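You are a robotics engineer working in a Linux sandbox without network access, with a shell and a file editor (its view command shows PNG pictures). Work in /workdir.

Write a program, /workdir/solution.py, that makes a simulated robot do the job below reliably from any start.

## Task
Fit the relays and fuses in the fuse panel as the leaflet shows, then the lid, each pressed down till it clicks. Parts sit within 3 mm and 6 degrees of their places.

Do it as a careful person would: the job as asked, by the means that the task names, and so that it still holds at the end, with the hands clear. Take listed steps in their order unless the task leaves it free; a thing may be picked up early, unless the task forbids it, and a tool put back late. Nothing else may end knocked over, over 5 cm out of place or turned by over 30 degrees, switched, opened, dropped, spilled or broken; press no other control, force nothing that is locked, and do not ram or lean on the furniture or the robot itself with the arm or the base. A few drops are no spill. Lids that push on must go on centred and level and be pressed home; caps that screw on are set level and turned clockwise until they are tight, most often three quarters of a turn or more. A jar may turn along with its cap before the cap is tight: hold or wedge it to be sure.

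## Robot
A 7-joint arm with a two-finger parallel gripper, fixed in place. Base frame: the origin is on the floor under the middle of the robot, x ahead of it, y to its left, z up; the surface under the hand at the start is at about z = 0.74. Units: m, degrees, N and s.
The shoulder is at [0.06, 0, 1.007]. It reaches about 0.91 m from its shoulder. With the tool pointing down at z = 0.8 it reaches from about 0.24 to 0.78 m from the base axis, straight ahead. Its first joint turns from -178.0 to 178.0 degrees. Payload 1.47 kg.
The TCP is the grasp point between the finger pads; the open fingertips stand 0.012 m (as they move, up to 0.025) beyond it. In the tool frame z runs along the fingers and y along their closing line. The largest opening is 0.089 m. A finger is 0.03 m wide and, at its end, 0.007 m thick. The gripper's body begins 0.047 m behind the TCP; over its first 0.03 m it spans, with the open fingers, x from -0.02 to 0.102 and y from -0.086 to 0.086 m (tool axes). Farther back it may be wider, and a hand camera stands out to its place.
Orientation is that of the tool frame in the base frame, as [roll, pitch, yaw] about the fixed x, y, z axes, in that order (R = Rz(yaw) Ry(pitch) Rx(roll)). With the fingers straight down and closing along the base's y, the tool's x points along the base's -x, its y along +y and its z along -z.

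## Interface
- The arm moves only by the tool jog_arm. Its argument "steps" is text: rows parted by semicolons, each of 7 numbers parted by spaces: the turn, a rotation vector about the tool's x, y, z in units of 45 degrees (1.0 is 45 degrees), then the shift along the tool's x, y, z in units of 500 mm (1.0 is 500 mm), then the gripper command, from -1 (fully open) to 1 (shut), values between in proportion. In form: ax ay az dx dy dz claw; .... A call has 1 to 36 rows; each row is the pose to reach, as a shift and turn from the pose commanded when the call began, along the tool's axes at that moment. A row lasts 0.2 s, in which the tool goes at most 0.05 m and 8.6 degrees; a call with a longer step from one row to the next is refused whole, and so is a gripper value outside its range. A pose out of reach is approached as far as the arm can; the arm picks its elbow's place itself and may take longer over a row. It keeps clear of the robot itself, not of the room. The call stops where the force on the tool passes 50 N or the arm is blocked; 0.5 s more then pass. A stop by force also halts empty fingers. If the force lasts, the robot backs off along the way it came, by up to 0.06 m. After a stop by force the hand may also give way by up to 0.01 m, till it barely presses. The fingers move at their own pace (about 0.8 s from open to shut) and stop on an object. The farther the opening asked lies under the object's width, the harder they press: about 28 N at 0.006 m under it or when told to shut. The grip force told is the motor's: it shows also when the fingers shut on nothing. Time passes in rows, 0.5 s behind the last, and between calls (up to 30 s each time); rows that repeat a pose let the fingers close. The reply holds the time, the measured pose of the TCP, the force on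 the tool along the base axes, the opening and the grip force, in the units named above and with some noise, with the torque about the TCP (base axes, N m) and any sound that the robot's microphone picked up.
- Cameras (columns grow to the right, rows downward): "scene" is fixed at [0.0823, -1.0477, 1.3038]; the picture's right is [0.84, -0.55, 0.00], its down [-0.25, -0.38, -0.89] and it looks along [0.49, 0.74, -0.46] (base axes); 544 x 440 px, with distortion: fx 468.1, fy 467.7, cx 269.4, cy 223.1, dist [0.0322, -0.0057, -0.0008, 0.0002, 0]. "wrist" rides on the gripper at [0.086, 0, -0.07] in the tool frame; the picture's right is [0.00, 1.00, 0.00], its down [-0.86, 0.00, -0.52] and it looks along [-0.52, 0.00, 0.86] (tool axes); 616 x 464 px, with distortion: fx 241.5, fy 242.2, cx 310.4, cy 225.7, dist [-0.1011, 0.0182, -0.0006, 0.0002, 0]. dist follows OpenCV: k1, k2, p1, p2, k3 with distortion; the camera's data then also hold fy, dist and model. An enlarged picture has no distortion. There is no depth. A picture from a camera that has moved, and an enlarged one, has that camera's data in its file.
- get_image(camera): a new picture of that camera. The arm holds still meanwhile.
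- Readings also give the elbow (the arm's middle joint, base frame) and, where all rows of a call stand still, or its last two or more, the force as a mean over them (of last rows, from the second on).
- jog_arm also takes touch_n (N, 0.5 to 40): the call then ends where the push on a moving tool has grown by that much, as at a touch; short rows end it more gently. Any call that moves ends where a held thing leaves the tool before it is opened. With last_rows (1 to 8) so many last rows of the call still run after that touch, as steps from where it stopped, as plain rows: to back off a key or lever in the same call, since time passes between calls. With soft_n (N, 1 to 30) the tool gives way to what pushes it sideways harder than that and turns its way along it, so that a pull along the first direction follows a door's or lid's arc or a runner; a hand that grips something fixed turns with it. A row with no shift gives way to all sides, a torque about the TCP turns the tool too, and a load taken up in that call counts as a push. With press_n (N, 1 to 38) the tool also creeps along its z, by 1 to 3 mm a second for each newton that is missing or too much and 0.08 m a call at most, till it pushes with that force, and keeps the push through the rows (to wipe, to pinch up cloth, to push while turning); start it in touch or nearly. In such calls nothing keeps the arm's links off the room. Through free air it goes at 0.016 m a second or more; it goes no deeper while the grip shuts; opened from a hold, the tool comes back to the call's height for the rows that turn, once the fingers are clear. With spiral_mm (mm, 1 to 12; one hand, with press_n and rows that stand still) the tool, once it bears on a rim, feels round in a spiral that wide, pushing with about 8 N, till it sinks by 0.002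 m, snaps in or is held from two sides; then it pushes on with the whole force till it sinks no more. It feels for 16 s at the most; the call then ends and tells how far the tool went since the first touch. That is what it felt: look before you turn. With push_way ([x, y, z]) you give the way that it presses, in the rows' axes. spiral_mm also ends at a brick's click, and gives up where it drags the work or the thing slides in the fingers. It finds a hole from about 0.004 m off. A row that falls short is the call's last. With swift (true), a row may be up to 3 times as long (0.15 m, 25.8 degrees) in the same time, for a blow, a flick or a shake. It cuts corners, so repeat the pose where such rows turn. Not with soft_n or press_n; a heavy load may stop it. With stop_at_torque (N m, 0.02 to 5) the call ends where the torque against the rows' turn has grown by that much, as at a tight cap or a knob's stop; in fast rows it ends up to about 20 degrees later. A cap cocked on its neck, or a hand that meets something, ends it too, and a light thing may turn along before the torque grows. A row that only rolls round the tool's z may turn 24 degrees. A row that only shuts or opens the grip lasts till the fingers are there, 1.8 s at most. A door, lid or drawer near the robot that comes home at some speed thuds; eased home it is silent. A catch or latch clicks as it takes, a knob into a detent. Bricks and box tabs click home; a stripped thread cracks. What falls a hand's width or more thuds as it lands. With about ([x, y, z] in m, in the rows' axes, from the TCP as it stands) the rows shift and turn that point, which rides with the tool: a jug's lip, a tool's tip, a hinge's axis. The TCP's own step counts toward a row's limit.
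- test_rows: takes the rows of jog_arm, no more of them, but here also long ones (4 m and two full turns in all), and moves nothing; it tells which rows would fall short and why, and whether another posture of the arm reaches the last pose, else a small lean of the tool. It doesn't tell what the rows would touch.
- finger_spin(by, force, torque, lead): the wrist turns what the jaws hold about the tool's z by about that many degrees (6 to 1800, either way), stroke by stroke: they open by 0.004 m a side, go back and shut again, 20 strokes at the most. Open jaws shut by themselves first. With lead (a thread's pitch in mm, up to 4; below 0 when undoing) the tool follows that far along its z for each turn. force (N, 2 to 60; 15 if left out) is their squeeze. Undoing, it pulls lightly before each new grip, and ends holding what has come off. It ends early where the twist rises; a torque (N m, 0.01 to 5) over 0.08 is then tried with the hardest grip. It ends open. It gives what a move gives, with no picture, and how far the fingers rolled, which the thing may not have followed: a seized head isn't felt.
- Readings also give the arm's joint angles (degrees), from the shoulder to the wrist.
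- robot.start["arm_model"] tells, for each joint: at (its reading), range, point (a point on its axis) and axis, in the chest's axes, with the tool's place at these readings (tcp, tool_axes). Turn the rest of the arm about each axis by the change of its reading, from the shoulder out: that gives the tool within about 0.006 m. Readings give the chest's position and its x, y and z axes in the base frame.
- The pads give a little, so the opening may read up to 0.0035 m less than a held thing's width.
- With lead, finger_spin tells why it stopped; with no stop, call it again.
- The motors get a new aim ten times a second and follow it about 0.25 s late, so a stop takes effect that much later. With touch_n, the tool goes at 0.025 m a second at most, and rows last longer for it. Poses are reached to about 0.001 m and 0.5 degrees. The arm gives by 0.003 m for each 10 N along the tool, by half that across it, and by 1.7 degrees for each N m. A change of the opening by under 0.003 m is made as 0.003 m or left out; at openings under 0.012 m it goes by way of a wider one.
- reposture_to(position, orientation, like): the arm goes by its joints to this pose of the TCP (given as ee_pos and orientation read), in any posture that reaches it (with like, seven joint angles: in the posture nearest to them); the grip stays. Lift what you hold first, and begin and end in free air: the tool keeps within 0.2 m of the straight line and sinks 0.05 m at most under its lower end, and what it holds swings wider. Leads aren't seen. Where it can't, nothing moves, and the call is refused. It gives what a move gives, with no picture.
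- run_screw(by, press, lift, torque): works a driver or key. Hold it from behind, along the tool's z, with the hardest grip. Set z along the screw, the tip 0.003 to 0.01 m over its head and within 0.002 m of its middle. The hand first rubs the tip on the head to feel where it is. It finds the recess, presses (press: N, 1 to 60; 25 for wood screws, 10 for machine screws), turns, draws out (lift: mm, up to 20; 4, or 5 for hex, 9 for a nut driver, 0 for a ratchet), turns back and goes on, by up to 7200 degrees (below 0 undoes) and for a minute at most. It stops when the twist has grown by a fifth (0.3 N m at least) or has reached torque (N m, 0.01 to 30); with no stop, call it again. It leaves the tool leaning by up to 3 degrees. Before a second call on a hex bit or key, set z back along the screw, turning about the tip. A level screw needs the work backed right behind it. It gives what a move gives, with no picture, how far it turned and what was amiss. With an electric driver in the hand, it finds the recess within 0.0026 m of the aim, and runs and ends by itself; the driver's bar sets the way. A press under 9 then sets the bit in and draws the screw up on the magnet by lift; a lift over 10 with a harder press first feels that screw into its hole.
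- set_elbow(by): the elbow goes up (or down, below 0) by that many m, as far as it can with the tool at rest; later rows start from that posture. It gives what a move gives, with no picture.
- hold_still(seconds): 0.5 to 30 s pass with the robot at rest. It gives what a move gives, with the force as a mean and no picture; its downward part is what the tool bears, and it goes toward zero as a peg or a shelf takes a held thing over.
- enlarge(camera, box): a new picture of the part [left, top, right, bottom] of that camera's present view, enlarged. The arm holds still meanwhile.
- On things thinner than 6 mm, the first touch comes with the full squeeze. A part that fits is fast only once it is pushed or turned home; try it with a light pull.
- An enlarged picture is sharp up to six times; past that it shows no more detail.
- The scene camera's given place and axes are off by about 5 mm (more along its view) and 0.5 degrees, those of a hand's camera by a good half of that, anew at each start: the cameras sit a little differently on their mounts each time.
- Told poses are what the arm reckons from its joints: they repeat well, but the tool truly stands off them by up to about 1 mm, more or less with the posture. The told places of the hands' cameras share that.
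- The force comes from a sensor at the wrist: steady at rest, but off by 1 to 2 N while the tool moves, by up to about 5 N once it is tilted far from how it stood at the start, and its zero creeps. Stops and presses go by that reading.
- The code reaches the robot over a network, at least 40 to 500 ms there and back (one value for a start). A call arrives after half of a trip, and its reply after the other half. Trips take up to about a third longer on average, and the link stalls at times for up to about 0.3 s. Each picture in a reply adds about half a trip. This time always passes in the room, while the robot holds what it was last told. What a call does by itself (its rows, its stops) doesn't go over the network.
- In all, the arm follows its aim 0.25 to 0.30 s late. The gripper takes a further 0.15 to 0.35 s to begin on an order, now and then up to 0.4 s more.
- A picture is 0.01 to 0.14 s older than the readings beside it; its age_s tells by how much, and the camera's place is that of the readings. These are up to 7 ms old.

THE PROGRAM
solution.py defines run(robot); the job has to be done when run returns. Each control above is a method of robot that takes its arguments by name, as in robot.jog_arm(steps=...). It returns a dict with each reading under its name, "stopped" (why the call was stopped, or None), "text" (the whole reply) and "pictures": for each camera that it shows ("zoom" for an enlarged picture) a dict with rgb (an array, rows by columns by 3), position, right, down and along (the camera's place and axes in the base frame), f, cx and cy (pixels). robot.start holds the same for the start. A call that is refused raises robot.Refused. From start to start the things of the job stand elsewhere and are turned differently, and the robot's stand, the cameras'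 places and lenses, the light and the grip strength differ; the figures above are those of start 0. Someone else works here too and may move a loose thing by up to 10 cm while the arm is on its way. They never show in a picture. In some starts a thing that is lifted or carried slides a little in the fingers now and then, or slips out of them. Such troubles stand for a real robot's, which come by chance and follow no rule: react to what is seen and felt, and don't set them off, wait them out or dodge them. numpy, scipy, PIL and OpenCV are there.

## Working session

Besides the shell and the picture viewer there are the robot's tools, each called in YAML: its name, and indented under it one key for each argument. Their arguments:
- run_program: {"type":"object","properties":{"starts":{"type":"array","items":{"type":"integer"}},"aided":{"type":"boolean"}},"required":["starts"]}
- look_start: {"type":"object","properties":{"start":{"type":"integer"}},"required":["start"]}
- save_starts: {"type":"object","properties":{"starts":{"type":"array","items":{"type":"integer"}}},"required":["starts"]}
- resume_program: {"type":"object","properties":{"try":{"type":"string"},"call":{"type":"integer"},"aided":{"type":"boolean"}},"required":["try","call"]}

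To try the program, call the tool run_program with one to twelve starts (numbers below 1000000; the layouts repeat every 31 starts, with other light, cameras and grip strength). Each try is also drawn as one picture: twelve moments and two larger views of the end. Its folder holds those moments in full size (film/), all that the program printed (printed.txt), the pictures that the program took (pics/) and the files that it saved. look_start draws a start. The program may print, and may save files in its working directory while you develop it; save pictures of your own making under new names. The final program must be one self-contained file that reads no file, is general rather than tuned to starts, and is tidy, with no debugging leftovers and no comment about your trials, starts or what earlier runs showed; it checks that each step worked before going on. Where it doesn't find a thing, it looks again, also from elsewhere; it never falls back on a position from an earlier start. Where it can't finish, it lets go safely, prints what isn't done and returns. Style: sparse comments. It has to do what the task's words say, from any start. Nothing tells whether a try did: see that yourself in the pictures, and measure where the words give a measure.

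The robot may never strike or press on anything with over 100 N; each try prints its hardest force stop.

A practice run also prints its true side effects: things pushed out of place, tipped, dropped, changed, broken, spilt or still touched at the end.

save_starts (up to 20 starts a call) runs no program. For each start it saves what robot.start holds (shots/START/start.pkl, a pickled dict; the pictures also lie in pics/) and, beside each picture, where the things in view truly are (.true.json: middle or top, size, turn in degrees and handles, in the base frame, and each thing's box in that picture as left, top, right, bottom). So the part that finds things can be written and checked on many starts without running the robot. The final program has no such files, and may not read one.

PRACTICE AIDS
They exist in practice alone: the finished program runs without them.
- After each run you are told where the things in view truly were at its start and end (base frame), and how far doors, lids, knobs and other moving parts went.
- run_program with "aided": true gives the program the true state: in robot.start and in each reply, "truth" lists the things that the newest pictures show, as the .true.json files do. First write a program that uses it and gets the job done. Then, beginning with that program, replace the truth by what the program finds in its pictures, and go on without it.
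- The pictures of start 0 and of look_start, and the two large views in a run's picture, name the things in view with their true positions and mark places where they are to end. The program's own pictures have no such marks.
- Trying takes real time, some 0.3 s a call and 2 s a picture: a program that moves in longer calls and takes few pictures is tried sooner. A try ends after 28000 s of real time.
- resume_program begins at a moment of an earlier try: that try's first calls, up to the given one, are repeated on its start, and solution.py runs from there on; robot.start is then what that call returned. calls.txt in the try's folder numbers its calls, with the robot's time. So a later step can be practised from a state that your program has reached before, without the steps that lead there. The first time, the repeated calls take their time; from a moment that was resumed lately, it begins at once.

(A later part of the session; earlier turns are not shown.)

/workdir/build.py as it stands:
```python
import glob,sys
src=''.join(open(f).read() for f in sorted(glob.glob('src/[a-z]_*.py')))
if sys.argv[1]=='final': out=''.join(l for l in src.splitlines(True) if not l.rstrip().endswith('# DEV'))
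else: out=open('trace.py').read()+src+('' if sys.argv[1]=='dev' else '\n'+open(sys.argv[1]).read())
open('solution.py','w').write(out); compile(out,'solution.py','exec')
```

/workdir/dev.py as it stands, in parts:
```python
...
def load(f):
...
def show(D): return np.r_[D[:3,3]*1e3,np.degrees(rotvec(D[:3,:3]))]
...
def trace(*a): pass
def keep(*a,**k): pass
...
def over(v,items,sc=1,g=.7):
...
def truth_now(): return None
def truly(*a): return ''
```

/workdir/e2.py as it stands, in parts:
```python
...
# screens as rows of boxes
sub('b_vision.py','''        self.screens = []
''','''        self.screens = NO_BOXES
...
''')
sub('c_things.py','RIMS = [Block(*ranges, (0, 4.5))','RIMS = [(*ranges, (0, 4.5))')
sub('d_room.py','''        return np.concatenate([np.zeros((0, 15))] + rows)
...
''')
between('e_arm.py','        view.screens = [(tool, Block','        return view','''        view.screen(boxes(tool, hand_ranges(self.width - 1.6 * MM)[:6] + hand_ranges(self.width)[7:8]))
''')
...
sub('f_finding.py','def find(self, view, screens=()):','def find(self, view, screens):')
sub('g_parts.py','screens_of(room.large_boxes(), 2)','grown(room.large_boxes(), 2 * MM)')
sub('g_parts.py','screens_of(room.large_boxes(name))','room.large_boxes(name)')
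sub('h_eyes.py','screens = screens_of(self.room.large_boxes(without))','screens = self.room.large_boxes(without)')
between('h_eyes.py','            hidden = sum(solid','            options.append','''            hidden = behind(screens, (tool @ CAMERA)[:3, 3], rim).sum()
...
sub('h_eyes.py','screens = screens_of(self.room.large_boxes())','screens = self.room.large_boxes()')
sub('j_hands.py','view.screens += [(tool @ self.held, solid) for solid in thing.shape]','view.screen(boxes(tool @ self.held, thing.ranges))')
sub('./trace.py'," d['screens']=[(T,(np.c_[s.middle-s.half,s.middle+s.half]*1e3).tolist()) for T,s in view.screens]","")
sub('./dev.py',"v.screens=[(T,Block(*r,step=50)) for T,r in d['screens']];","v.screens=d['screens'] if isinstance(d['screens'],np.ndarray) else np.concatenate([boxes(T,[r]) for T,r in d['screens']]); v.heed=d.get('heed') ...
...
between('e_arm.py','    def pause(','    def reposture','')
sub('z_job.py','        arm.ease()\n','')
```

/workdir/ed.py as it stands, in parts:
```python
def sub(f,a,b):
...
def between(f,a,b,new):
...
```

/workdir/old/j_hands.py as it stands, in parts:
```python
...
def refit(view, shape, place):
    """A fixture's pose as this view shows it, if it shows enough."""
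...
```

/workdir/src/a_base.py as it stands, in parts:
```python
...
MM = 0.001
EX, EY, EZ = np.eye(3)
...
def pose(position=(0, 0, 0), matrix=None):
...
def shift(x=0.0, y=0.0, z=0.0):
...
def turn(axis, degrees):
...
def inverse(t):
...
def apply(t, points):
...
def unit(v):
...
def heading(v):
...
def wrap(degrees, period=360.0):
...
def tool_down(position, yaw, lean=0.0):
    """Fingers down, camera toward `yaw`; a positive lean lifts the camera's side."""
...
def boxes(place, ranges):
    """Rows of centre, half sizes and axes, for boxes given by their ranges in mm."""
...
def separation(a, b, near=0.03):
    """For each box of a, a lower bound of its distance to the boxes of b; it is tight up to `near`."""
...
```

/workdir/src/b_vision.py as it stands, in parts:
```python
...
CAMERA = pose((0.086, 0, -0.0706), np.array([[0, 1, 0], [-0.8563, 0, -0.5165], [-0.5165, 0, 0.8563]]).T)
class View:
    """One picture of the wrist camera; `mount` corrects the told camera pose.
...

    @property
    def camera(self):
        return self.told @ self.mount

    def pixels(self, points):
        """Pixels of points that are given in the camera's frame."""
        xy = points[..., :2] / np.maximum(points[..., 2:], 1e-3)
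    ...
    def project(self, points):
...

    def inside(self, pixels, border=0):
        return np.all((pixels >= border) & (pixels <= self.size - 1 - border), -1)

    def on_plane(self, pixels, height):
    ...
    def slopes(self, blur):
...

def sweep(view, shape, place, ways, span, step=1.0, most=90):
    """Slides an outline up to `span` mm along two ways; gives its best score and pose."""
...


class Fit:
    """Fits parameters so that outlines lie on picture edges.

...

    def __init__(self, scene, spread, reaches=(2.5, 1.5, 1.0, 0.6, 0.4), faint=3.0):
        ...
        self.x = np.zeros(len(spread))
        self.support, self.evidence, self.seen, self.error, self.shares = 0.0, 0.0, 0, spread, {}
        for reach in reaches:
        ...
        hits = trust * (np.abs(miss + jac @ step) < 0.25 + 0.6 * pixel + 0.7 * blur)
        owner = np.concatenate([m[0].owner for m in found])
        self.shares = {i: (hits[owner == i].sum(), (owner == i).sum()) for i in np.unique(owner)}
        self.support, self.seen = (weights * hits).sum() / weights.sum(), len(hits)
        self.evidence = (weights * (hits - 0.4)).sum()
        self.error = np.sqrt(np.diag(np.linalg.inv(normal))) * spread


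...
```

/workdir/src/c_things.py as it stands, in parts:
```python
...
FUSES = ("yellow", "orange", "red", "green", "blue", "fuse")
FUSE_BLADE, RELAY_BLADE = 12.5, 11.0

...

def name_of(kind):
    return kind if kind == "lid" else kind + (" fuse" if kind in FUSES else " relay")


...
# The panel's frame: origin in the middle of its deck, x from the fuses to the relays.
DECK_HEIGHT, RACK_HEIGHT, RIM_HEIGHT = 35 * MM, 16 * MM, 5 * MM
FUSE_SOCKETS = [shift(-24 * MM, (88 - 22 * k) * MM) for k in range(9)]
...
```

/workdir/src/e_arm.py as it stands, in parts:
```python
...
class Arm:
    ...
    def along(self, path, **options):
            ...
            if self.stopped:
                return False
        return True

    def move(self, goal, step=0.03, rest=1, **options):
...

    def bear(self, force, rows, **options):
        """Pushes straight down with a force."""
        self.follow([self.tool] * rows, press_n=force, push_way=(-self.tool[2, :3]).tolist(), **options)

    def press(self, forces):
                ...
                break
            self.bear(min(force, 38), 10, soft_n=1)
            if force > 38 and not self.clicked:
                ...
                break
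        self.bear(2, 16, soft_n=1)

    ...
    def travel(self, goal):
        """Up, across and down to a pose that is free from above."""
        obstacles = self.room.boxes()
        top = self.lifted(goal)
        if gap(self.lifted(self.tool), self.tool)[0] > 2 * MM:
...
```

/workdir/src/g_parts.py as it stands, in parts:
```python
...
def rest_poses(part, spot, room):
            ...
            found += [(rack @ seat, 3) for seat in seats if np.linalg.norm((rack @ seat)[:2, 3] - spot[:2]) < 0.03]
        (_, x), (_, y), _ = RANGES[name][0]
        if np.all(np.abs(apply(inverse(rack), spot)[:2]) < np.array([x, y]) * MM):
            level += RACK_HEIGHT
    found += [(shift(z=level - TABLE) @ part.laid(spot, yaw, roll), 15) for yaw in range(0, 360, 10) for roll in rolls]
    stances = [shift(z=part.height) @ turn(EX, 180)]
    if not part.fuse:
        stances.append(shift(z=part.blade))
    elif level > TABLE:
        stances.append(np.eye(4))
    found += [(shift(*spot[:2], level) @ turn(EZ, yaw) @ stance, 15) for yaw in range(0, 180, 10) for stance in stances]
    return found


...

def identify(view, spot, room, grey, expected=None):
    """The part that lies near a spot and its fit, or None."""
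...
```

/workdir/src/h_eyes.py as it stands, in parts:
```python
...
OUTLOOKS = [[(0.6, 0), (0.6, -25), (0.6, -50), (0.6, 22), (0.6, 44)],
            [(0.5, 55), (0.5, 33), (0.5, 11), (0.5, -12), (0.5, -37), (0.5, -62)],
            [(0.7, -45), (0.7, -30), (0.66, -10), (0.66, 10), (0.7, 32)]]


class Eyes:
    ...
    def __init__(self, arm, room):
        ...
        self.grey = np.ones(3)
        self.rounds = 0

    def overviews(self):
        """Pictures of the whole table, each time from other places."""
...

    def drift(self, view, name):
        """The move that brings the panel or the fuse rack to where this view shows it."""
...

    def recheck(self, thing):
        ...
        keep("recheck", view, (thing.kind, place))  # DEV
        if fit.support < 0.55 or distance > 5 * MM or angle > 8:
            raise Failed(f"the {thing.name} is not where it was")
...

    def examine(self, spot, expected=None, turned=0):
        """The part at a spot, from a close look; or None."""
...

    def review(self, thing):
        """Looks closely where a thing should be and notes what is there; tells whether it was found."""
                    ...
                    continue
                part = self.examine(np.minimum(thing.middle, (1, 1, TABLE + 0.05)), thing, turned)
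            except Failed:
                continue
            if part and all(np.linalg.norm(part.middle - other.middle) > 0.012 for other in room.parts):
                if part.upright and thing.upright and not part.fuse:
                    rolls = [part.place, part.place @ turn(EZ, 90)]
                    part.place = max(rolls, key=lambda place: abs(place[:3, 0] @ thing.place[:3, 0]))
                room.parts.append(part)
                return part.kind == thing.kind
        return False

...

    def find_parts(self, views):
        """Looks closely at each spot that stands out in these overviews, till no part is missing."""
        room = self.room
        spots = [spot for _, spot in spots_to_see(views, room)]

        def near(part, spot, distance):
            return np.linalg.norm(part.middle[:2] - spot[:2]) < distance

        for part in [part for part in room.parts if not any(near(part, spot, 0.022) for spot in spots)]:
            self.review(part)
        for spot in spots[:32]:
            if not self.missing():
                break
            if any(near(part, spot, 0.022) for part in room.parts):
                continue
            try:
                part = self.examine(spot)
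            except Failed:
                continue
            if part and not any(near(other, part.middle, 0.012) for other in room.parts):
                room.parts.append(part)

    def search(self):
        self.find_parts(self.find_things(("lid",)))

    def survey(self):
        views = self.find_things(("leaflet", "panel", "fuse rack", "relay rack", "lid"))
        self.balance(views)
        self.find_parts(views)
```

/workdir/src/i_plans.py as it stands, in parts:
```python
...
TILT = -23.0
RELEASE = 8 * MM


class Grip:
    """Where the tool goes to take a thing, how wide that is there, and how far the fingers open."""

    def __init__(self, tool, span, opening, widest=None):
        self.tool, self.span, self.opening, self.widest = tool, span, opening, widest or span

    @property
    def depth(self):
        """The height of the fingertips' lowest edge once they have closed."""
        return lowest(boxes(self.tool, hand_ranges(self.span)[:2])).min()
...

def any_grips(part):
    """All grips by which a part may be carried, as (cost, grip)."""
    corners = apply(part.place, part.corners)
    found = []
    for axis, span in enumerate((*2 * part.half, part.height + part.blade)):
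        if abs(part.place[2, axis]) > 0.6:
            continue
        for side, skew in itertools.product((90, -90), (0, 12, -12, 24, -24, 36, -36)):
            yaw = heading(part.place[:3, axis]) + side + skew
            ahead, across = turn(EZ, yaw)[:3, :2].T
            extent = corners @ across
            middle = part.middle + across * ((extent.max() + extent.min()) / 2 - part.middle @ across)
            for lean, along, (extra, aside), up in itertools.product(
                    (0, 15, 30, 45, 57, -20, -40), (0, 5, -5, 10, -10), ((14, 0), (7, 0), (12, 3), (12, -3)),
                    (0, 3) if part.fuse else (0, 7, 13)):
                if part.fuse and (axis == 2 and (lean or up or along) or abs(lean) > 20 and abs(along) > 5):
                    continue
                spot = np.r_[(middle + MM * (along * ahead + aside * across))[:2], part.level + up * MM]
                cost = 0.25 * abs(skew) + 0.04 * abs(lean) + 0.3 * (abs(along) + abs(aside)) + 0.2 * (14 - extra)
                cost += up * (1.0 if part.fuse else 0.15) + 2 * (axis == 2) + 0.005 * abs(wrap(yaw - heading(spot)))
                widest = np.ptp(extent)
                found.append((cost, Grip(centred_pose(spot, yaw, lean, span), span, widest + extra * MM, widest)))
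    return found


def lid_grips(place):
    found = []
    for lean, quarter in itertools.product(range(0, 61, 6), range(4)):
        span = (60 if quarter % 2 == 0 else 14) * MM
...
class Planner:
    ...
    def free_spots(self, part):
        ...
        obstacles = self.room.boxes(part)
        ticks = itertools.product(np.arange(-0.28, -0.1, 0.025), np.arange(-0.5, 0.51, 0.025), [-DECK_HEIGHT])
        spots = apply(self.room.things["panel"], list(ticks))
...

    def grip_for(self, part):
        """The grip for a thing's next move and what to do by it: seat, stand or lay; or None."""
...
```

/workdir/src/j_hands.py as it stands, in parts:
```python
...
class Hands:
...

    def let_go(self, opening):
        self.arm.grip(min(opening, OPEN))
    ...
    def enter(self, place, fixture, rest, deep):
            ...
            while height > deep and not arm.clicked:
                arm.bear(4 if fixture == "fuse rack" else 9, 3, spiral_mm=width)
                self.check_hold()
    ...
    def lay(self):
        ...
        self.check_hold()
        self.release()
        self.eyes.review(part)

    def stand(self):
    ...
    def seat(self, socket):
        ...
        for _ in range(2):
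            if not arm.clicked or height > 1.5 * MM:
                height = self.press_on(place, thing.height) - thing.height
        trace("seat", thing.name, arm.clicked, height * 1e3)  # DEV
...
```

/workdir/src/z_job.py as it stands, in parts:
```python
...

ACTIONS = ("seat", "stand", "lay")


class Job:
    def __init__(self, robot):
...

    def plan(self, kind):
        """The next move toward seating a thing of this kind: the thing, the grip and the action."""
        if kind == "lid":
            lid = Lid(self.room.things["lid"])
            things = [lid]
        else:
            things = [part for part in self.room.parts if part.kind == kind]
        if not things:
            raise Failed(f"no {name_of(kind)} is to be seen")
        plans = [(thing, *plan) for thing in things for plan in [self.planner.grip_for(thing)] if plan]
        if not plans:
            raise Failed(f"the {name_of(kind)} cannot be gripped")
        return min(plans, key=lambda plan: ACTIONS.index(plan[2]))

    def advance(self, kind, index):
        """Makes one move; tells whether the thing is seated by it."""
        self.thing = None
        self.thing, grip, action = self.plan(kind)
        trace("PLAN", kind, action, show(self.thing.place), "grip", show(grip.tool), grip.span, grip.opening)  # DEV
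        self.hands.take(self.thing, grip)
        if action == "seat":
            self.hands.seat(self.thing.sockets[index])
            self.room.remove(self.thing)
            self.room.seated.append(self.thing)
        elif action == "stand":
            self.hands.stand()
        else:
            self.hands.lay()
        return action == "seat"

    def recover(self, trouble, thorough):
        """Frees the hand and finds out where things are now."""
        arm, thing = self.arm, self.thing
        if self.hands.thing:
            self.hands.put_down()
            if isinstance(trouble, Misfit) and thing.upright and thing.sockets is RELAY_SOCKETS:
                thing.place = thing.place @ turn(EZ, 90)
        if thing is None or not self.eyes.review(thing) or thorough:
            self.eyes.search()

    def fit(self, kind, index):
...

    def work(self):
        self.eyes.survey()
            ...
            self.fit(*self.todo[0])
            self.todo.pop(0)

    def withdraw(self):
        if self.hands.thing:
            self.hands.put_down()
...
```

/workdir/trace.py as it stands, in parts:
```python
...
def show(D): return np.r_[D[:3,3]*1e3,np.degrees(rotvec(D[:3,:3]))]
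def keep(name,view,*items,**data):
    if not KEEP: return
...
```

```bash
cd /workdir && cat > e3.py <<'E'
from ed import *
# ---- sweep split
between('b_vision.py','def sweep(','class Fit:','''def edge_scores(view, shape, place, ways, offsets, step, most):
    """How well an outline lies on edges when it is slid by these offsets, in mm along two ways."""
    line = Outline(view, shape, place)
    if len(line.points) < 12:
        return np.zeros(len(offsets))
    some = np.linspace(0, len(line.points) - 1, min(most, len(line.points))).astype(int)
    points, pixels, across = apply(place, line.points[some]), line.pixels[some], line.across[some]
    rates = np.stack([view.project(points + MM * np.asarray(way)) - pixels for way in ways], 1)
    spots = pixels[:, None] + offsets @ rates
    colour, columns, rows = (view.colours(spots, image) for image in view.slopes(0.6 * step * np.median(line.scale)))
    ax, ay = across.T.astype(np.float32)[:, :, None, None]
    fall = -(columns * ax + rows * ay)
    strength = np.linalg.norm(fall, axis=2) * agreement(fall, colour, line.tints[some].astype(np.float32))
    strength = np.maximum(strength - np.linalg.norm(columns * ay - rows * ax, axis=2), 0) * view.heeded(spots)
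    return line.weights[some] @ (strength / (strength + 6) - 0.25) * len(line.points) / len(some)


def sweep(view, shape, place, ways, span, step=1.0, most=90):
    """Slides an outline up to `span` mm along two ways; gives its best score and pose."""
    ticks = np.arange(-span, span + step / 2, step)
    offsets = np.stack(np.meshgrid(ticks, ticks), -1).reshape(-1, 2)
    scores = edge_scores(view, shape, place, ways, offsets, step, most)
    if not scores.any():
        return 0.0, place
    return scores.max(), shift(*(offsets[scores.argmax()] * MM) @ np.asarray(ways)) @ place


''')
sub('b_vision.py',"self.support, self.evidence, self.seen, self.error, self.shares = 0.0, 0.0, 0, spread, {}","self.support, self.evidence, self.seen = 0.0, 0.0, 0")
between('b_vision.py',"        owner = np.concatenate([m[0].owner","        self.support, self.seen =","")
sub('b_vision.py',"        self.error = np.sqrt(np.diag(np.linalg.inv(normal))) * spread\n","")
sub('b_vision.py','''    def inside(self''','''    def crosswise(self, point):
        """Two ways that run across the line of sight to a point."""
        sight = unit(point - self.camera[:3, 3])
        side = unit(np.cross(self.camera[:3, 1], sight))
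        return np.array([side, np.cross(sight, side)])

    def inside(self''')
sub('c_things.py',"DECK_HEIGHT, RACK_HEIGHT, RIM_HEIGHT = 35 * MM, 16 * MM, 5 * MM","DECK_HEIGHT, RACK_HEIGHT = 35 * MM, 16 * MM")

# ---- parts in any pose
between('g_parts.py','def identify(',None,'''def judge(view, blank, grey, refit):
    """A fitted shape as the kind of part that its colours show: (score, fit, part)."""
    kind, suits = kind_of(view, blank, grey)
    part = Part(kind, blank.place)
    fit, part.place = refit(part)
    fit.features = view.features  # DEV
    return fit.evidence - 30 * (not suits) - 6 * (abs(part.place[2, 0]) > 0.7), fit, part


def identify(view, spot, room, grey, expected=None):
    """The likeliest part to rest near a spot, as (score, fit, part)."""
    found = []
    for family in FAMILIES:
        blank = Part(family, None)
        poses = rest_poses(blank, spot, room)
        if expected is not None and expected.fuse == blank.fuse:
            poses.append((expected.place, 6))
        for _, blank.place in likely_poses(view, blank, poses):
            score, fit, part = judge(view, blank, grey, lambda part: fit_part(view, part, part.place))
            found.append((score - 100 * (not room.holds(part)), fit, part))
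    view.found = [(round(s), p.kind, round(f.support, 2), round(p.place[2, 2]), np.round(f.features, 2)) for s, f, p in sorted(found, key=lambda f: -f[0])]  # DEV
    return max(found, key=lambda option: option[0])


# ------------------------------------------------------ parts in any pose

def stances(count, rolls):
    """Evenly spread ways in which a thing may be turned."""
    for k in range(count):
        slant = np.degrees(np.arccos(1 - (2 * k + 1) / count))
        yield from (turn(EZ, 137.5 * k) @ turn(EY, slant) @ turn(EZ, roll + 7 * k) for roll in rolls)


def fit_loose(views, thing, place, reaches):
    """Fits a thing to several views at once, each of which may be a little off."""
    middle = apply(place, thing.pivot)
    ways = [view.crosswise(middle) for view in views]

    def scene(x):
        moved = about(middle, twist(x)) @ place
        return [(view, thing.shape, pose(x[6 + 2 * k:8 + 2 * k] @ ways[k]) @ moved) for k, view in enumerate(views)]

    fit = Fit(scene, [0.003] * 3 + [0.12] * 3 + [0.0002] * 2 * len(views), reaches)
    return fit, about(middle, twist(fit.x)) @ place


def any_poses(views, thing, spot, turns, span=16):
    """Fits of a thing that lies somehow within `span` mm of a spot, as (fit, pose), the best first."""
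    ticks = np.arange(-span, span + 1, 2.0)
    offsets = np.array([o for o in itertools.product(ticks, repeat=3) if np.linalg.norm(o) <= span])
    ways = [view.crosswise(spot) for view in views]
    flats = [np.unique(2 * np.round(offsets @ way.T / 2), axis=0, return_inverse=True) for way in ways]
    guesses = []
    for turned in turns:
        place = pose(spot) @ turned @ pose(-thing.pivot)
        scores = sum(edge_scores(view, thing.shape, place, way, flat, 2, 50)[index.ravel()]
                     for view, way, (flat, index) in zip(views, ways, flats))
        guesses.append((scores.max(), pose(offsets[scores.argmax()] * MM) @ place))
    guesses.sort(key=lambda guess: -guess[0])
    fits = [fit_loose(views, thing, place, (3, 2, 1.3, 0.8)) for _, place in guesses[:40]]
    fits.sort(key=lambda found: -found[0].evidence)
    fits = [fit_loose(views, thing, place, (1.5, 1, 0.7, 0.5, 0.4)) for _, place in fits[:12]]
    return sorted(fits, key=lambda found: -found[0].evidence)


def make_out(views, spot, families, room, grey):
    """The part that several views show near a spot, however it leans; or None."""
    found = []
    for family in families:
        blank = Part(family, None)
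        for _, blank.place in any_poses(views, blank, spot, stances(110, range(0, 180, 20))):
            view = max(views, key=lambda view: len(Outline(view, blank.shape, blank.place).points))
            score, fit, part = judge(view, blank, grey, lambda part: fit_loose(views, part, part.place, (0.6, 0.4)))
            if room.holds(part):
                found.append((score, fit, part))
    found.sort(key=lambda option: -option[0])
    trace("make_out", spot * 1e3, [(round(s), p.kind, round(f.support, 2), round(p.place[2, 2], 2)) for s, f, p in found[:3]], found and (found[0][1].features, truly(found[0][2].place, found[0][2])))  # DEV
    for k, view in enumerate(views): keep(f"study{k}", view, *[(p.kind, p.place) for _, _, p in found[:1]], spot=spot, families=families, room=plain_room(room), grey=grey, truth=truth_now())  # DEV
    return next((part for score, fit, part in found[:1] if score > 15 * len(views) and fit.support > 0.55), None)


def changes(view, before, height):
    """How much each pixel differs from an earlier picture from nearly the same place, from 0 to 1."""
    grid = np.stack(np.meshgrid(*map(np.arange, view.size)), -1)
    pixels = before.project(view.on_plane(grid, height)).reshape(grid.shape)
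    new, old = (np.log(cv2.GaussianBlur(image, (0, 0), 1.2) + 12) for image in (view.rgb, before.colours(pixels)))
    old += np.median(new - old, axis=(0, 1))
    near = np.ones((3, 3))
    excess = np.maximum(np.maximum(new - cv2.dilate(old, near), cv2.erode(old, near) - new), 0)
    return (np.clip(np.linalg.norm(excess, axis=2) / 0.12 - 0.3, 0, 1) * before.inside(pixels, 2)).astype(np.float32)


def changed_spots(views, masks, place, ranges):
    """Points in a box at which all these views have changed, the plainest first."""
    points = apply(place, np.stack(np.meshgrid(*(np.arange(*span, 3) for span in ranges)), -1) * MM).reshape(-1, 3)
    shares = []
    for view, mask in zip(views, masks):
        blur = 7 * MM * view.focal[0] / np.linalg.norm(place[:3, 3] - view.camera[:3, 3])
        pixels = view.project(points)
        shares.append(view.colours(pixels.reshape(-1, 1, 2)[:0].reshape(0, 2), mask) if False else
                      cv2.GaussianBlur(mask, (0, 0), blur)[tuple(np.clip(pixels, 0, view.size - 1).astype(int).T[::-1])])
    score = np.mean(shares, 0) + np.min(shares, 0)
    spots = []
    while score.max() > 0.3 and len(spots) < 3:
        spots.append(points[score.argmax()])
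        trace("changed", spots[-1] * 1e3, score.max())  # DEV
        score[np.linalg.norm((points - spots[-1])[:, :2], axis=1) < 0.025] = 0
    return spots
'''.replace('''view.colours(pixels.reshape(-1, 1, 2)[:0].reshape(0, 2), mask) if False else
                      ''',''))
sub('c_things.py','''FUSE_BLADE, RELAY_BLADE =''','''FAMILIES = ("fuse", "relay", "flasher")
FUSE_BLADE, RELAY_BLADE =''')
sub('c_things.py','''def name_of(kind):''','''def family_of(kind):
    return "fuse" if kind in FUSES else kind if kind == "flasher" else "relay"


def name_of(kind):''')
sub('c_things.py','''    @property
    def level(self):''','''    @property
    def top(self):
        return apply(self.place, self.corners[:8])[:, 2].max()

    @property
    def level(self):''')
sub('g_parts.py','''        (_, x), (_, y), _ = RANGES[name][0]
        if np.all(np.abs(apply(inverse(rack), spot)[:2]) < np.array([x, y]) * MM):
''','''        if room.over(name, spot):
''')
sub('g_parts.py','''    stances = [shift(z=part.height) @ turn(EX, 180)]
    if not part.fuse:
        stances.append(shift(z=part.blade))
    elif level > TABLE:
        stances.append(np.eye(4))
    found += [(shift(*spot[:2], level) @ turn(EZ, yaw) @ stance, 15) for yaw in range(0, 180, 10) for stance in stances]
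''','''    ends = [shift(z=part.height) @ turn(EX, 180)]
    if not part.fuse:
        ends.append(shift(z=part.blade))
    elif level > TABLE:
        ends.append(np.eye(4))
    found += [(shift(*spot[:2], level) @ turn(EZ, yaw) @ end, 15) for yaw in range(0, 180, 10) for end in ends]
''')

# ---- eyes
sub('h_eyes.py','''            [(0.5, 55), (0.5, 33), (0.5, 11), (0.5, -12), (0.5, -37), (0.5, -62)],
            [(0.7, -45), (0.7, -30), (0.66, -10), (0.66, 10), (0.7, 32)]]
''','''            [(0.45, 62), (0.42, 37), (0.4, 11), (0.4, -12), (0.42, -37), (0.45, -62)],
            [(0.7, -55), (0.7, -33), (0.66, -10), (0.66, 10), (0.7, 32), (0.65, 55)]]
CATCHES = {"panel": ((-80, 81), (-135, 136), (-30, 50)), "lid": ((-60, 61), (-114, 115), (63, 90))}
''')
sub('h_eyes.py','''        self.rounds = 0
''','''        self.rounds = 0
        self.before, self.bare = {}, []
''')
sub('h_eyes.py','''    def drift(self''','''    def around(self, point, radius, distance=0.22, without=None):
        """Pictures of a point from three sides."""
        views = []
        for turned in (-120, 0, 120):
            try:
                views.append(self.close_up(point, radius, distance, without, turned))
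            except Failed:
                continue
        return views

    def drift(self''')
between('h_eyes.py','    def examine(','    def review(','''    def study(self, spot, views=None, families=None):
        """A missing part that lies near a spot in whatever pose, or None."""
        views = views or self.around(spot, 0.055)
        families = families or sorted({family_of(kind) for kind in self.missing()})
        return make_out(views, spot, families, self.room, self.grey) if len(views) > 1 else None

    def examine(self, spot, expected=None, turned=0):
        """The part at a spot, from a close look, and from more of them if it is in doubt; or None."""
        view = self.close_up(spot, 0.05, turned=turned)
        score, fit, part = identify(view, spot, self.room, self.grey, expected)
        trace("examine", spot * 1e3, show(part.place), [f[:4] for f in view.found[:3]], view.found[0][4], truly(part.place, part))  # DEV
        keep("examine", view, (part.kind, part.place), spot=spot, grey=self.grey, things=dict(self.room.things))  # DEV
        if score > 15 and fit.support > 0.75:
            return part
        other = score > 10 and self.study(part.middle, families=FAMILIES[:1] if part.fuse else FAMILIES[1:])
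        return other or (part if score > 15 and fit.support > 0.6 else None)

    def watch(self, name):
        """Takes pictures of the panel or the lid, by which a part that falls on it can be told later."""
        place = self.room.things[name]
        top = apply(place, (0, 0, np.mean(CATCHES[name][2]) * MM))
        self.before[name] = place, top, self.around(top, 0.135, 0.27, name)

    def find_strays(self, name):
        """Looks for missing parts where the panel or the lid has changed since it was watched."""
        place, top, earlier = self.before[name]
        views, masks = [], []
        self.arm.open()
        for before in earlier:
            try:
                self.arm.travel(before.told @ inverse(CAMERA))
            except Failed:
                continue
            views.append(self.zoom(top, 0.135))
            masks.append(changes(views[-1], before, top[2]))
            keep(f"before{len(views)}", before); keep(f"after{len(views)}", views[-1], top=top, place=place, name=name)  # DEV
            views[-1].heed = cv2.dilate(cv2.GaussianBlur(masks[-1], (0, 0), 1), np.ones((7, 7)))
        for spot in changed_spots(views, masks, place, CATCHES[name]) if views else ():
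            if self.missing() and not self.known(spot):
                self.note(self.study(spot, views) or self.study(spot))

    def known(self, point, distance=0.022):
        return any(np.linalg.norm(part.middle[:2] - point[:2]) < distance for part in self.room.parts)

    def note(self, part):
        if part and not self.known(part.middle, 0.006):
            self.room.parts.append(part)

''')
between('h_eyes.py','                part = self.examine(np.minimum','        return False\n\n    def missing','''                part = self.examine(np.minimum(thing.middle, (1, 1, TABLE + 0.05)), thing, turned)
            except Failed:
                continue
            if part and not self.known(part.middle, 0.006):
                if part.upright and thing.upright and not part.fuse:
                    rolls = [part.place, part.place @ turn(EZ, 90)]
                    part.place = max(rolls, key=lambda place: abs(place[:3, 0] @ thing.place[:3, 0]))
                room.add(part)
                return part.kind == thing.kind
''')
between('h_eyes.py','    def find_parts(',None,'''    def find_parts(self, views):
        """Looks closely at each spot that stands out in these overviews, till no part is missing."""
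        spots = spots_to_see(views, self.room)[:32]
        trace("spots", [(round(v, 2), *(p[:2] * 1e3).round().astype(int).tolist()) for v, p in spots if not self.known(p)])  # DEV
        for part in list(self.room.parts):
            if all(np.linalg.norm(part.middle[:2] - spot[:2]) > 0.022 for _, spot in spots):
                self.review(part)
        spots.sort(key=lambda found: any(np.linalg.norm(found[1] - other) < 0.01 for other in self.bare))
        for _, spot in spots:
            if self.missing() and not self.known(spot):
                try:
                    self.note(self.examine(spot))
                except Failed:
                    continue
                if not self.known(spot):
                    self.bare.append(spot)
        for spot in [spot for _, spot in spots if not self.known(spot)][:2]:
            if self.missing():
                self.note(self.study(spot))

    def search(self):
        """Finds the lid and the loose parts anew."""
        for name in CATCHES:
            if self.missing():
                self.find_strays(name)
        for _ in OUTLOOKS:
            self.find_parts(self.find_things(("lid",)))
            if not self.missing():
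                break

    def survey(self):
        views = self.find_things(("leaflet", "panel", "fuse rack", "relay rack", "lid"))
        self.balance(views)
        for name in CATCHES:
            self.watch(name)
        self.find_parts(views)
''')
sub('h_eyes.py','''        if fit.support < 0.55 or distance''','''        if fit.support < (0.55 if thing.kind == "lid" or thing.level == TABLE else 0.45) or distance''')

# ---- plans
between('i_plans.py','def any_grips(','def lid_grips(','''def any_grips(part):
    """All grips by which a part may be carried, as (cost, grip)."""
    corners = apply(part.place, part.corners)
    tall = (part.top - part.level) / MM
    ups = np.arange(0, max(tall - 4, 1), max(3, tall / 4.5))
    found = []
    for axis, span in enumerate((*2 * part.half, part.height + part.blade)):
        if abs(part.place[2, axis]) > 0.72:
            continue
        for side, askew in itertools.product((90, -90), (0, 12, -12, 24, -24, 36, -36)):
            yaw = heading(part.place[:3, axis]) + side + askew
            ahead, across = turn(EZ, yaw)[:3, :2].T
            extent = corners @ across
            widest = np.ptp(extent)
            middle = part.middle + across * ((extent.max() + extent.min()) / 2 - part.middle @ across)
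            for lean, along, (extra, aside), up in itertools.product(
                    (0, 15, 30, 45, 57, -20, -40), (0, 5, -5, 10, -10), ((14, 0), (7, 0), (12, 3), (12, -3)), ups):
                if part.fuse and (axis == 2 and (lean or up or along) or abs(lean) > 20 and abs(along) > 5):
                    continue
                spot = np.r_[(middle + MM * (along * ahead + aside * across))[:2], part.level + up * MM]
                cost = 0.25 * abs(askew) + 0.04 * abs(lean) + 0.3 * (abs(along) + abs(aside)) + 0.2 * (14 - extra)
                cost += 12 * (up / tall) ** 2 + 2 * (axis == 2) + 10 * abs(part.place[2, axis])
                cost += 0.005 * abs(wrap(yaw - heading(spot))) + 2 * (part.fuse and up > 0)
                found.append((cost, Grip(centred_pose(spot, yaw, lean, span), span, widest + extra * MM, widest)))
    return found


''')
sub('i_plans.py',"np.arange(-0.28, -0.1, 0.025)","np.arange(-0.255, -0.1, 0.025)")
between('i_plans.py','    def grip_for(',None,'''    def drag_for(self, part):
        """Where to put the shut fingers on a part, and the way to draw it into the open; or None."""
        obstacles = self.room.boxes(part)
        drags = []
        for bearing in range(0, 360, 15):
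            least = None
            for length in np.arange(0, 0.121, 0.005):
                way = length * turn(EZ, bearing)[:3, 0]
                free = separation(boxes(shift(z=2 * MM) @ pose(way) @ part.place, part.ranges), obstacles, 0.06).min()
                least = min(free, 2 * MM) - MM if least is None else least
                if free < least:
                    break
                if length > 0.014:
                    radius = np.linalg.norm((part.middle + way)[:2])
                    drags.append((0.15 * length + 0.5 * max(abs(radius - 0.52) - 0.15, 0) - min(free, 0.04), way))
        spots = [np.r_[part.middle[:2] + np.array(offset) * MM, part.top] for offset in ((0, 0), (6, 0), (-6, 0), (0, 6), (0, -6))]
        tools = [edge_pose(spot, heading(spot) + swing, lean, 0) if lean else tool_down(spot + fingertip(0) * EZ, heading(spot) + swing)
                 for lean in (0, 20, -20, 40, 57) for spot in spots for swing in sorted(range(-180, 180, 15), key=abs)]
        tools = [tool for tool in tools if clearance(tool, 0, obstacles) > 2 * MM]
        tools = list(itertools.islice((tool for tool in tools if self.reaches(tool, obstacles)), 30))
        for _, way in sorted(drags, key=lambda drag: drag[0])[:40]:
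            for tool in tools:
                if (all(clearance(pose(share * way) @ tool, 0, obstacles) > 2 * MM for share in np.linspace(1, 0, 8, False))
                        and self.reaches(pose(way) @ tool, obstacles)):
                    return Grip(tool, 0, 0, way=way)
        return None

    def grip_for(self, part):
        """The grip for a thing's next move and what to do by it, one of ACTIONS; or None."""
        def has(target):
            return lambda grip: target(part, inverse(grip.tool) @ part.place, grip.widest) is not None

        if part.kind == "lid":
            grip = self.choose(lid_grips(part.place), part, then=has(lambda *load: self.socket(np.eye(4), *load)))
            return grip and (grip, "seat")
        if part.upright and (grip := self.choose(top_grips(part), part)):
            return grip, "seat"
        if part.lying and (grip := self.choose(tilted_grips(part), part, 2 * MM, has(self.stand))):
            return grip, "stand"
        grips = any_grips(part)
        if grip := self.choose(grips, part, then=has(self.berth)):
            return grip, "lay"
        if grip := self.choose(grips, part, then=has(self.anywhere)):
            return grip, "move"
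        grip = self.drag_for(part)
        return grip and (grip, "drag")
''')
sub('i_plans.py','''    """Where the tool goes to take a thing, how wide that is there, and how far the fingers open."""

    def __init__(self, tool, span, opening, widest=None):
        self.tool, self.span, self.opening, self.widest = tool, span, opening, widest or span
''','''    """Where the tool goes to take a thing, how wide that is there, and how far the fingers open.

    With a `way`, the shut fingers draw the thing along instead.
    """

    def __init__(self, tool, span, opening, widest=None, way=None):
        self.tool, self.span, self.opening, self.widest, self.way = tool, span, opening, widest or span, way
''')
sub('i_plans.py','''RELEASE = 8 * MM
''','''RELEASE = 8 * MM
ACTIONS = ("seat", "stand", "lay", "move", "drag")
''')
sub('i_plans.py',"        obstacles = self.room.boxes()\n        poise","        obstacles = self.room.boxes(thing)\n        poise")

# ---- hands
sub('e_arm.py','''    def bear(self, force, rows, **options):
        """Pushes straight down with a force."""
        self.follow([self.tool] * rows, press_n=force, push_way=(-self.tool[2, :3]).tolist(), **options)
''','''    def bear(self, force, path, **options):
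        """Pushes straight down with a force, all along a path."""
        self.follow(path, press_n=force, push_way=(-self.tool[2, :3]).tolist(), **options)
''')
sub('e_arm.py','self.bear(min(force, 38), 10, soft_n=1)','self.bear(min(force, 38), [self.tool] * 10, soft_n=1)')
sub('e_arm.py','self.bear(2, 16, soft_n=1)','self.bear(2, [self.tool] * 16, soft_n=1)')
sub('j_hands.py','else 9, 3, spiral_mm','else 9, [arm.tool] * 3, spiral_mm')
sub('j_hands.py','''    def let_go(self''','''    def drag(self, part, grip):
        """Draws a part into the open with the shut fingers on its top."""
        arm = self.arm
        arm.open()
        arm.travel(arm.lifted(shift(z=40 * MM) @ grip.tool))
        before = part.middle
        self.eyes.recheck(part)
        arm.grip(0)
        arm.descend(pose(part.middle - before + 8 * MM * EZ) @ grip.tool)
        if arm.feel((0, 0, -20 * MM)):
            arm.bear(4, [arm.tool] * 5 + straight(arm.tool, pose(grip.way) @ arm.tool, 4 * MM))
            part.place = pose(grip.way) @ part.place
        arm.move(arm.lifted(shift(z=20 * MM) @ arm.tool), 0.015, rest=0)

    def let_go(self''')
sub('j_hands.py','''        self.release()
        self.eyes.review(part)
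''','''        self.release()
''')
sub('j_hands.py','''        if not arm.clicked or height > 1.5 * MM:
            thing.place =''','''        if height > (1.5 * MM if arm.clicked else 0):
            thing.place =''')

# ---- job
between('z_job.py','ACTIONS = ','class Job','')
sub('z_job.py','-----------------------------\x2d job\n\nclass','-----------------------------\x2d job\n\nclass')
between('z_job.py','    def plan(self','    def work(','''    def plan(self, kind):
        """The next move toward seating a thing of this kind: the thing, the grip and the action."""
        room = self.room
        things = [Lid(room.things["lid"])] if kind in room.things else [part for part in room.parts if part.kind == kind]
        if not things:
            raise Failed(f"no {name_of(kind)} is to be seen")
        things = [thing for thing in things if room.over("panel", thing.place[:3, 3], 0.01)] or things
        plans = [(thing, *plan) for thing in things if (plan := self.planner.grip_for(thing))]
        if not plans:
            raise Failed(f"the {name_of(kind)} cannot be gripped")
        return min(plans, key=lambda plan: ACTIONS.index(plan[2]))

    def advance(self, kind, index):
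        """Makes one move; tells whether the thing is seated by it."""
        hands = self.hands
        self.thing = None
        snap(self)  # DEV
        self.thing, grip, action = self.plan(kind)
        trace("PLAN", kind, action, show(self.thing.place), "grip", show(grip.tool), grip.span, grip.opening, grip.way)  # DEV
        if action == "drag":
            hands.drag(self.thing, grip)
        else:
            hands.take(self.thing, grip)
        if action == "seat":
            hands.seat(self.thing.sockets[index])
            self.room.remove(self.thing)
            self.room.seated.append(self.thing)
            return True
        if action == "stand":
            hands.stand()
            return False
        if action == "lay":
            hands.lay()
        elif action == "move":
            hands.put_down()
        if not self.eyes.review(self.thing):
            self.eyes.search()
        return False

    def recover(self, trouble, thorough):
        """Frees the hand and finds out where things are now."""
        thing = self.thing
        if self.hands.thing:
            self.hands.put_down()
            if isinstance(trouble, Misfit) and thing.upright and thing.sockets is RELAY_SOCKETS:
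                thing.place = thing.place @ turn(EZ, 90)
        if isinstance(trouble, Proud):
            return
        if thing is None or not self.eyes.review(thing) or thorough:
            self.arm.unreached.clear()
            self.eyes.search()

    def fit(self, kind, index):
        """Seats one thing, through as many moves and mishaps as that takes."""
        self.arm.unreached.clear()
        troubles, trouble = [], None
        for _ in range(30):
            try:
                if trouble:
                    self.recover(trouble, len(troubles) % 3 == 0)
                trouble = None
                if self.advance(kind, index):
                    return
            except (Failed, self.arm.robot.Refused) as mishap:
                trace("TROUBLE", mishap)  # DEV
                print("trouble:", kind, mishap)  # DEV
                trouble = mishap
                troubles.append(str(mishap))
                if len(troubles) == 14 or troubles[-5:] == troubles[-1:] * 5:
                    raise
        raise Failed(f"the {name_of(kind)} does not come upright")

''')
sub('z_job.py','''            self.todo.pop(0)
''','''            self.todo.pop(0)
            if len(self.todo) > 1:
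                self.eyes.watch("panel")
''')
open('trace.py','a').write('''
def plain_room(room): return dict(things=dict(room.things),parts=[(p.kind,p.place) for p in room.parts],seated=[(p.kind,p.place) for p in room.seated])
def fill_room(room,d): room.things=dict(d['things']); room.parts=[Part(*p) for p in d['parts']]; room.seated=[Lid(p[1]) if p[0]=='lid' else Part(*p) for p in d['seated']]; return room
def packed(view):
    d=dict(view.__dict__); d['cache']={}; d['rgb']=cv2.imencode('.jpg',view.rgb.astype(np.uint8),[1,98])[1]; return d
def unpacked(d):
    v=View.__new__(View); v.__dict__.update(d); v.rgb=cv2.imdecode(d['rgb'],1).astype(np.float32); return v
def snap(job):
    e=job.eyes
    pickle.dump(dict(room=plain_room(job.room),mount=job.arm.mount,grey=e.grey,todo=job.todo,opening=job.arm.opening,bare=e.bare,rounds=e.rounds,before={k:(a,b,[packed(v) for v in c]) for k,(a,b,c) in e.before.items()}),open(f's{_N[0]:04d}.pkl','wb'))
def unsnap(job,f):
    d=pickle.load(open(f,'rb')); e=job.eyes; fill_room(job.room,d['room']); job.arm.mount=d['mount']; e.grey=d['grey']; job.todo=list(d['todo']); job.arm.opening=d['opening']; e.bare=d['bare']; e.rounds=d['rounds']
    e.before={k:(a,b,[unpacked(v) for v in c]) for k,(a,b,c) in d['before'].items()}
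''')
sub('./trace.py',"def keep(name,view,*items,**data):","def keep(name,view,/,*items,**data):")
open('dev.py','a').write('''
def plain_room(r): return None
def fill_room(room,d): room.things=dict(d['things']); room.parts=[Part(*p) for p in d['parts']]; room.seated=[Part(*p) for p in d['seated']]; return room
''')
E
python3 e3.py && python3 build.py dev && python3 lint.py; sed -n 1,12p src/z_job.py; grep -n "def changed_spots" -A16 src/g_parts.py
```

```text
undefined set()
attrs {'__dict__'}
unused ['__getattr__', 'unsnap']


# --------------------------------------------------------------------- job

class Job:
    def __init__(self, robot):
        self.room = Room()
        self.arm = Arm(robot, self.room)
        self.eyes = Eyes(self.arm, self.room)
        self.planner = Planner(self.arm, self.room)
        self.hands = Hands(self.arm, self.room, self.eyes, self.planner)
        self.todo = STEPS + [("lid", 0)]
203:def changed_spots(views, masks, place, ranges):
204-    """Points in a box at which all these views have changed, the plainest first."""
205-    points = apply(place, np.stack(np.meshgrid(*(np.arange(*span, 3) for span in ranges)), -1) * MM).reshape(-1, 3)
206-    shares = []
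207-    for view, mask in zip(views, masks):
208-        blur = 7 * MM * view.focal[0] / np.linalg.norm(place[:3, 3] - view.camera[:3, 3])
209-        pixels = view.project(points)
210-        shares.append(cv2.GaussianBlur(mask, (0, 0), blur)[tuple(np.clip(pixels, 0, view.size - 1).astype(int).T[::-1])])
211-    score = np.mean(shares, 0) + np.min(shares, 0)
212-    spots = []
213-    while score.max() > 0.3 and len(spots) < 3:
214-        spots.append(points[score.argmax()])
215-        trace("changed", spots[-1] * 1e3, score.max())  # DEV
216-        score[np.linalg.norm((points - spots[-1])[:, :2], axis=1) < 0.025] = 0
217-    return spots
```

```bash
cd /workdir && cat > inject.py <<'E'
_rng=None; _done=set(); _carry=Hands.carry; _enter=Hands.enter
def _drop(self,where):
    arm=self.arm; o=arm.opening
    trace("INJECT",where,self.thing.name,show(inverse(self.room.things['panel'])@arm.tool@self.held))
    arm.grip(arm.width+0.012); arm.grip(o)
    self.check_hold()
def carry(self,find_place):
    global _rng
    if _rng is None: _rng=np.random.default_rng(int(abs(self.room.things['panel'][1,3])*1e6))
    place=_carry(self,find_place)
    n=len(self.room.seated)
    if find_place.__name__=='<lambda>' and n not in _done and self.thing.kind!='lid':
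        _done.add(n); u=_rng.random(); P=self.room.things['panel']
        if u<.2: self._low=True; return place
        if u<.4: p=place[:3,3]
        elif u<.7: p=apply(P,(_rng.uniform(-.06,.05),_rng.uniform(-.11,.11),0))
        elif u<.92: p=apply(P,(_rng.uniform(-.1,.0),_rng.uniform(-.35,.35),0))
        else: p=apply(self.room.things['lid'],(_rng.uniform(-.04,.04),_rng.uniform(-.09,.09),0))
        T=shift(*(p-place[:3,3])[:2])@self.arm.tool
        try: self.arm.travel(T)
        except Failed: pass
        _drop(self,'high')
    return place
def enter(self,place,fixture,rest,deep):
    if getattr(self,'_low',False):
        self._low=False
        self.arm.descend(place@shift(_rng.uniform(-.002,.002),_rng.uniform(-.002,.002),rest+_rng.uniform(.003,.02))@inverse(self.held))
        _drop(self,'low')
    return _enter(self,place,fixture,rest,deep)
Hands.carry=carry; Hands.enter=enter
E
python3 build.py inject.py
```

```text
(no output)
```

run_program:
  starts: [4,6]
  aided: true

```text
start 4: the program ran to its end; ended at 2901 s after 1013 calls; force stops 0; side effects: none; picture: runs/025_start4/film.png
truly, at the start (base frame, m): blue sixty amp fuse middle [0.449, 0.09, 0.744], turned -64.0 degrees; yellow twenty amp fuse middle [0.669, 0.447, 0.744], turned -172.0 degrees; orange forty amp fuse middle [0.74, 0.285, 0.744], turned 5.0 degrees; green thirty amp fuse middle [0.499, -0.01, 0.744], turned 65.0 degrees; yellow twenty amp fuse middle [0.701, 0.175, 0.744], turned 90.0 degrees; red fifty amp fuse middle [0.401, 0.268, 0.744], turned 78.0 degrees; green thirty amp fuse middle [0.551, 0.467, 0.744], turned 108.0 degrees; yellow twenty amp fuse middle [0.511, 0.181, 0.744], turned -157.0 degrees; orange forty amp fuse middle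 [0.6, 0.202, 0.747], turned 98.0 degrees; black relay middle [0.612, -0.531, 0.754], turned -175.0 degrees; white relay middle [0.378, -0.339, 0.754], turned 91.0 degrees; black relay middle [0.678, -0.126, 0.754], turned 47.0 degrees; purple relay middle [0.429, -0.265, 0.754], turned 159.0 degrees; flasher relay middle [0.47, -0.092, 0.754], turned 175.0 degrees; panel lid middle [0.658, -0.323, 0.777], turned 87.0 degrees
truly, at the end (base frame, m): blue sixty amp fuse middle [0.449, 0.09, 0.744], turned -64.0 degrees; yellow twenty amp fuse middle [0.669, 0.447, 0.744], turned -172.0 degrees; orange forty amp fuse middle [0.74, 0.285, 0.744], turned 5.0 degrees; green thirty amp fuse middle [0.499, -0.01, 0.744], turned 65.0 degrees; yellow twenty amp fuse middle [0.701, 0.175, 0.744], turned 90.0 degrees; red fifty amp fuse middle [0.401, 0.268, 0.744], turned 78.0 degrees; green thirty amp fuse middle [0.551, 0.467, 0.744], turned 108.0 degrees; yellow twenty amp fuse middle [0.511, 0.181, 0.744], turned -157.0 degrees; orange forty amp fuse middle [0.6, 0.202, 0.747], turned 98.0 degrees; black relay middle [0.632, 0.132, 0.782], turned -90.0 degrees; white relay middle [0.633, 0.092, 0.791], turned -90.0 degrees; black relay middle [0.632, 0.05, 0.783], turned -90.0 degrees; purple relay middle [0.632, 0.009, 0.782], turned 90.0 degrees; flasher relay middle [0.632, -0.032, 0.785], turned 90.0 degrees; panel lid middle [0.658, -0.323, 0.777], turned 87.0 degrees; leaflet middle [0.892, 0.027, 0.873], turned -81.0 degrees
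trouble: black the black relay has slipped out
trouble: black there is no place for the black relay
trouble: black there is no place for the black relay
trouble: black the black relay is not where it was
trouble: black the black relay is not where it was
trouble: black the black relay was not gripped
trouble: flasher the flasher relay has slipped out
trouble: purple the purple relay has slipped out
trouble: white the white relay has slipped out
trouble: white the white relay is not where it was
trouble: white the white relay is not where it was
trouble: white the white relay is not where it was
trouble: white the white relay is not where it was
trouble: white the white relay is not where it was
Stopped: the white relay is not where it was. Not fitted: white relay, yellow fuse, yellow fuse, yellow fuse, green fuse, green fuse, orange fuse, orange fuse, red fuse, blue fuse, lid.

start 6: the program ran to its end; ended at 6533 s after 2112 calls; force stops 0; side effects: fb relay3 on the floor; picture: runs/025_start6/film.png
truly, at the start (base frame, m): blue sixty amp fuse middle [0.428, 0.167, 0.744], turned 96.0 degrees; yellow twenty amp fuse middle [0.7, 0.333, 0.744], turned -34.0 degrees; orange forty amp fuse middle [0.51, 0.328, 0.744], turned -83.0 degrees; green thirty amp fuse middle [0.468, 0.074, 0.744], turned -111.0 degrees; yellow twenty amp fuse middle [0.76, -0.028, 0.744], turned -165.0 degrees; red fifty amp fuse middle [0.505, 0.184, 0.744], turned -97.0 degrees; green thirty amp fuse middle [0.756, 0.136, 0.744], turned -50.0 degrees; yellow twenty amp fuse middle [0.585, 0.497, 0.744], turned -120.0 degrees; orange forty amp fuse middle [0.363, 0.222, 0.744], turned -164.0 degrees; black relay middle [0.448, -0.273, 0.754], turned -23.0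 degrees; white relay middle [0.459, -0.042, 0.754], turned -80.0 degrees; black relay middle [0.504, -0.452, 0.754], turned -170.0 degrees; purple relay middle [0.39, -0.354, 0.754], turned -15.0 degrees; flasher relay middle [0.599, -0.134, 0.754], turned 127.0 degrees; panel lid middle [0.671, -0.313, 0.777], turned 109.0 degrees
truly, at the end (base frame, m): blue sixty amp fuse middle [0.428, 0.167, 0.744], turned 96.0 degrees; yellow twenty amp fuse middle [0.7, 0.333, 0.744], turned -34.0 degrees; orange forty amp fuse middle [0.51, 0.328, 0.744], turned -83.0 degrees; green thirty amp fuse middle [0.467, 0.077, 0.744], turned -111.0 degrees; yellow twenty amp fuse middle [0.76, -0.028, 0.744], turned -165.0 degrees; red fifty amp fuse middle [0.533, 0.185, 0.744], turned -106.0 degrees; green thirty amp fuse middle [0.756, 0.137, 0.744], turned -51.0 degrees; yellow twenty amp fuse middle [0.585, 0.497, 0.744], turned -120.0 degrees; orange forty amp fuse middle [0.363, 0.222, 0.744], turned -164.0 degrees; black relay middle [0.632, 0.05, 0.782], turned -90.0 degrees; white relay middle [0.459, -0.042, 0.754], turned -80.0 degrees; black relay middle [0.632, 0.132, 0.782], turned -90.0 degrees; flasher relay middle [0.632, -0.032, 0.785], turned 90.0 degrees; panel lid middle [0.671, -0.313, 0.777], turned 109.0 degrees; leaflet middle [0.933, 0.11, 0.873], turned -91.0 degrees
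trouble: black the black relay has slipped out
trouble: flasher the flasher relay has slipped out
trouble: purple the purple relay has slipped out
trouble: purple the purple relay has slipped out
trouble: purple no purple relay is to be seen
trouble: purple no purple relay is to be seen
trouble: purple no purple relay is to be seen
trouble: purple no purple relay is to be seen
trouble: purple no purple relay is to be seen
Stopped: no purple relay is to be seen. Not fitted: purple relay, white relay, yellow fuse, yellow fuse, yellow fuse, green fuse, green fuse, orange fuse, orange fuse, red fuse, blue fuse, lid.
```

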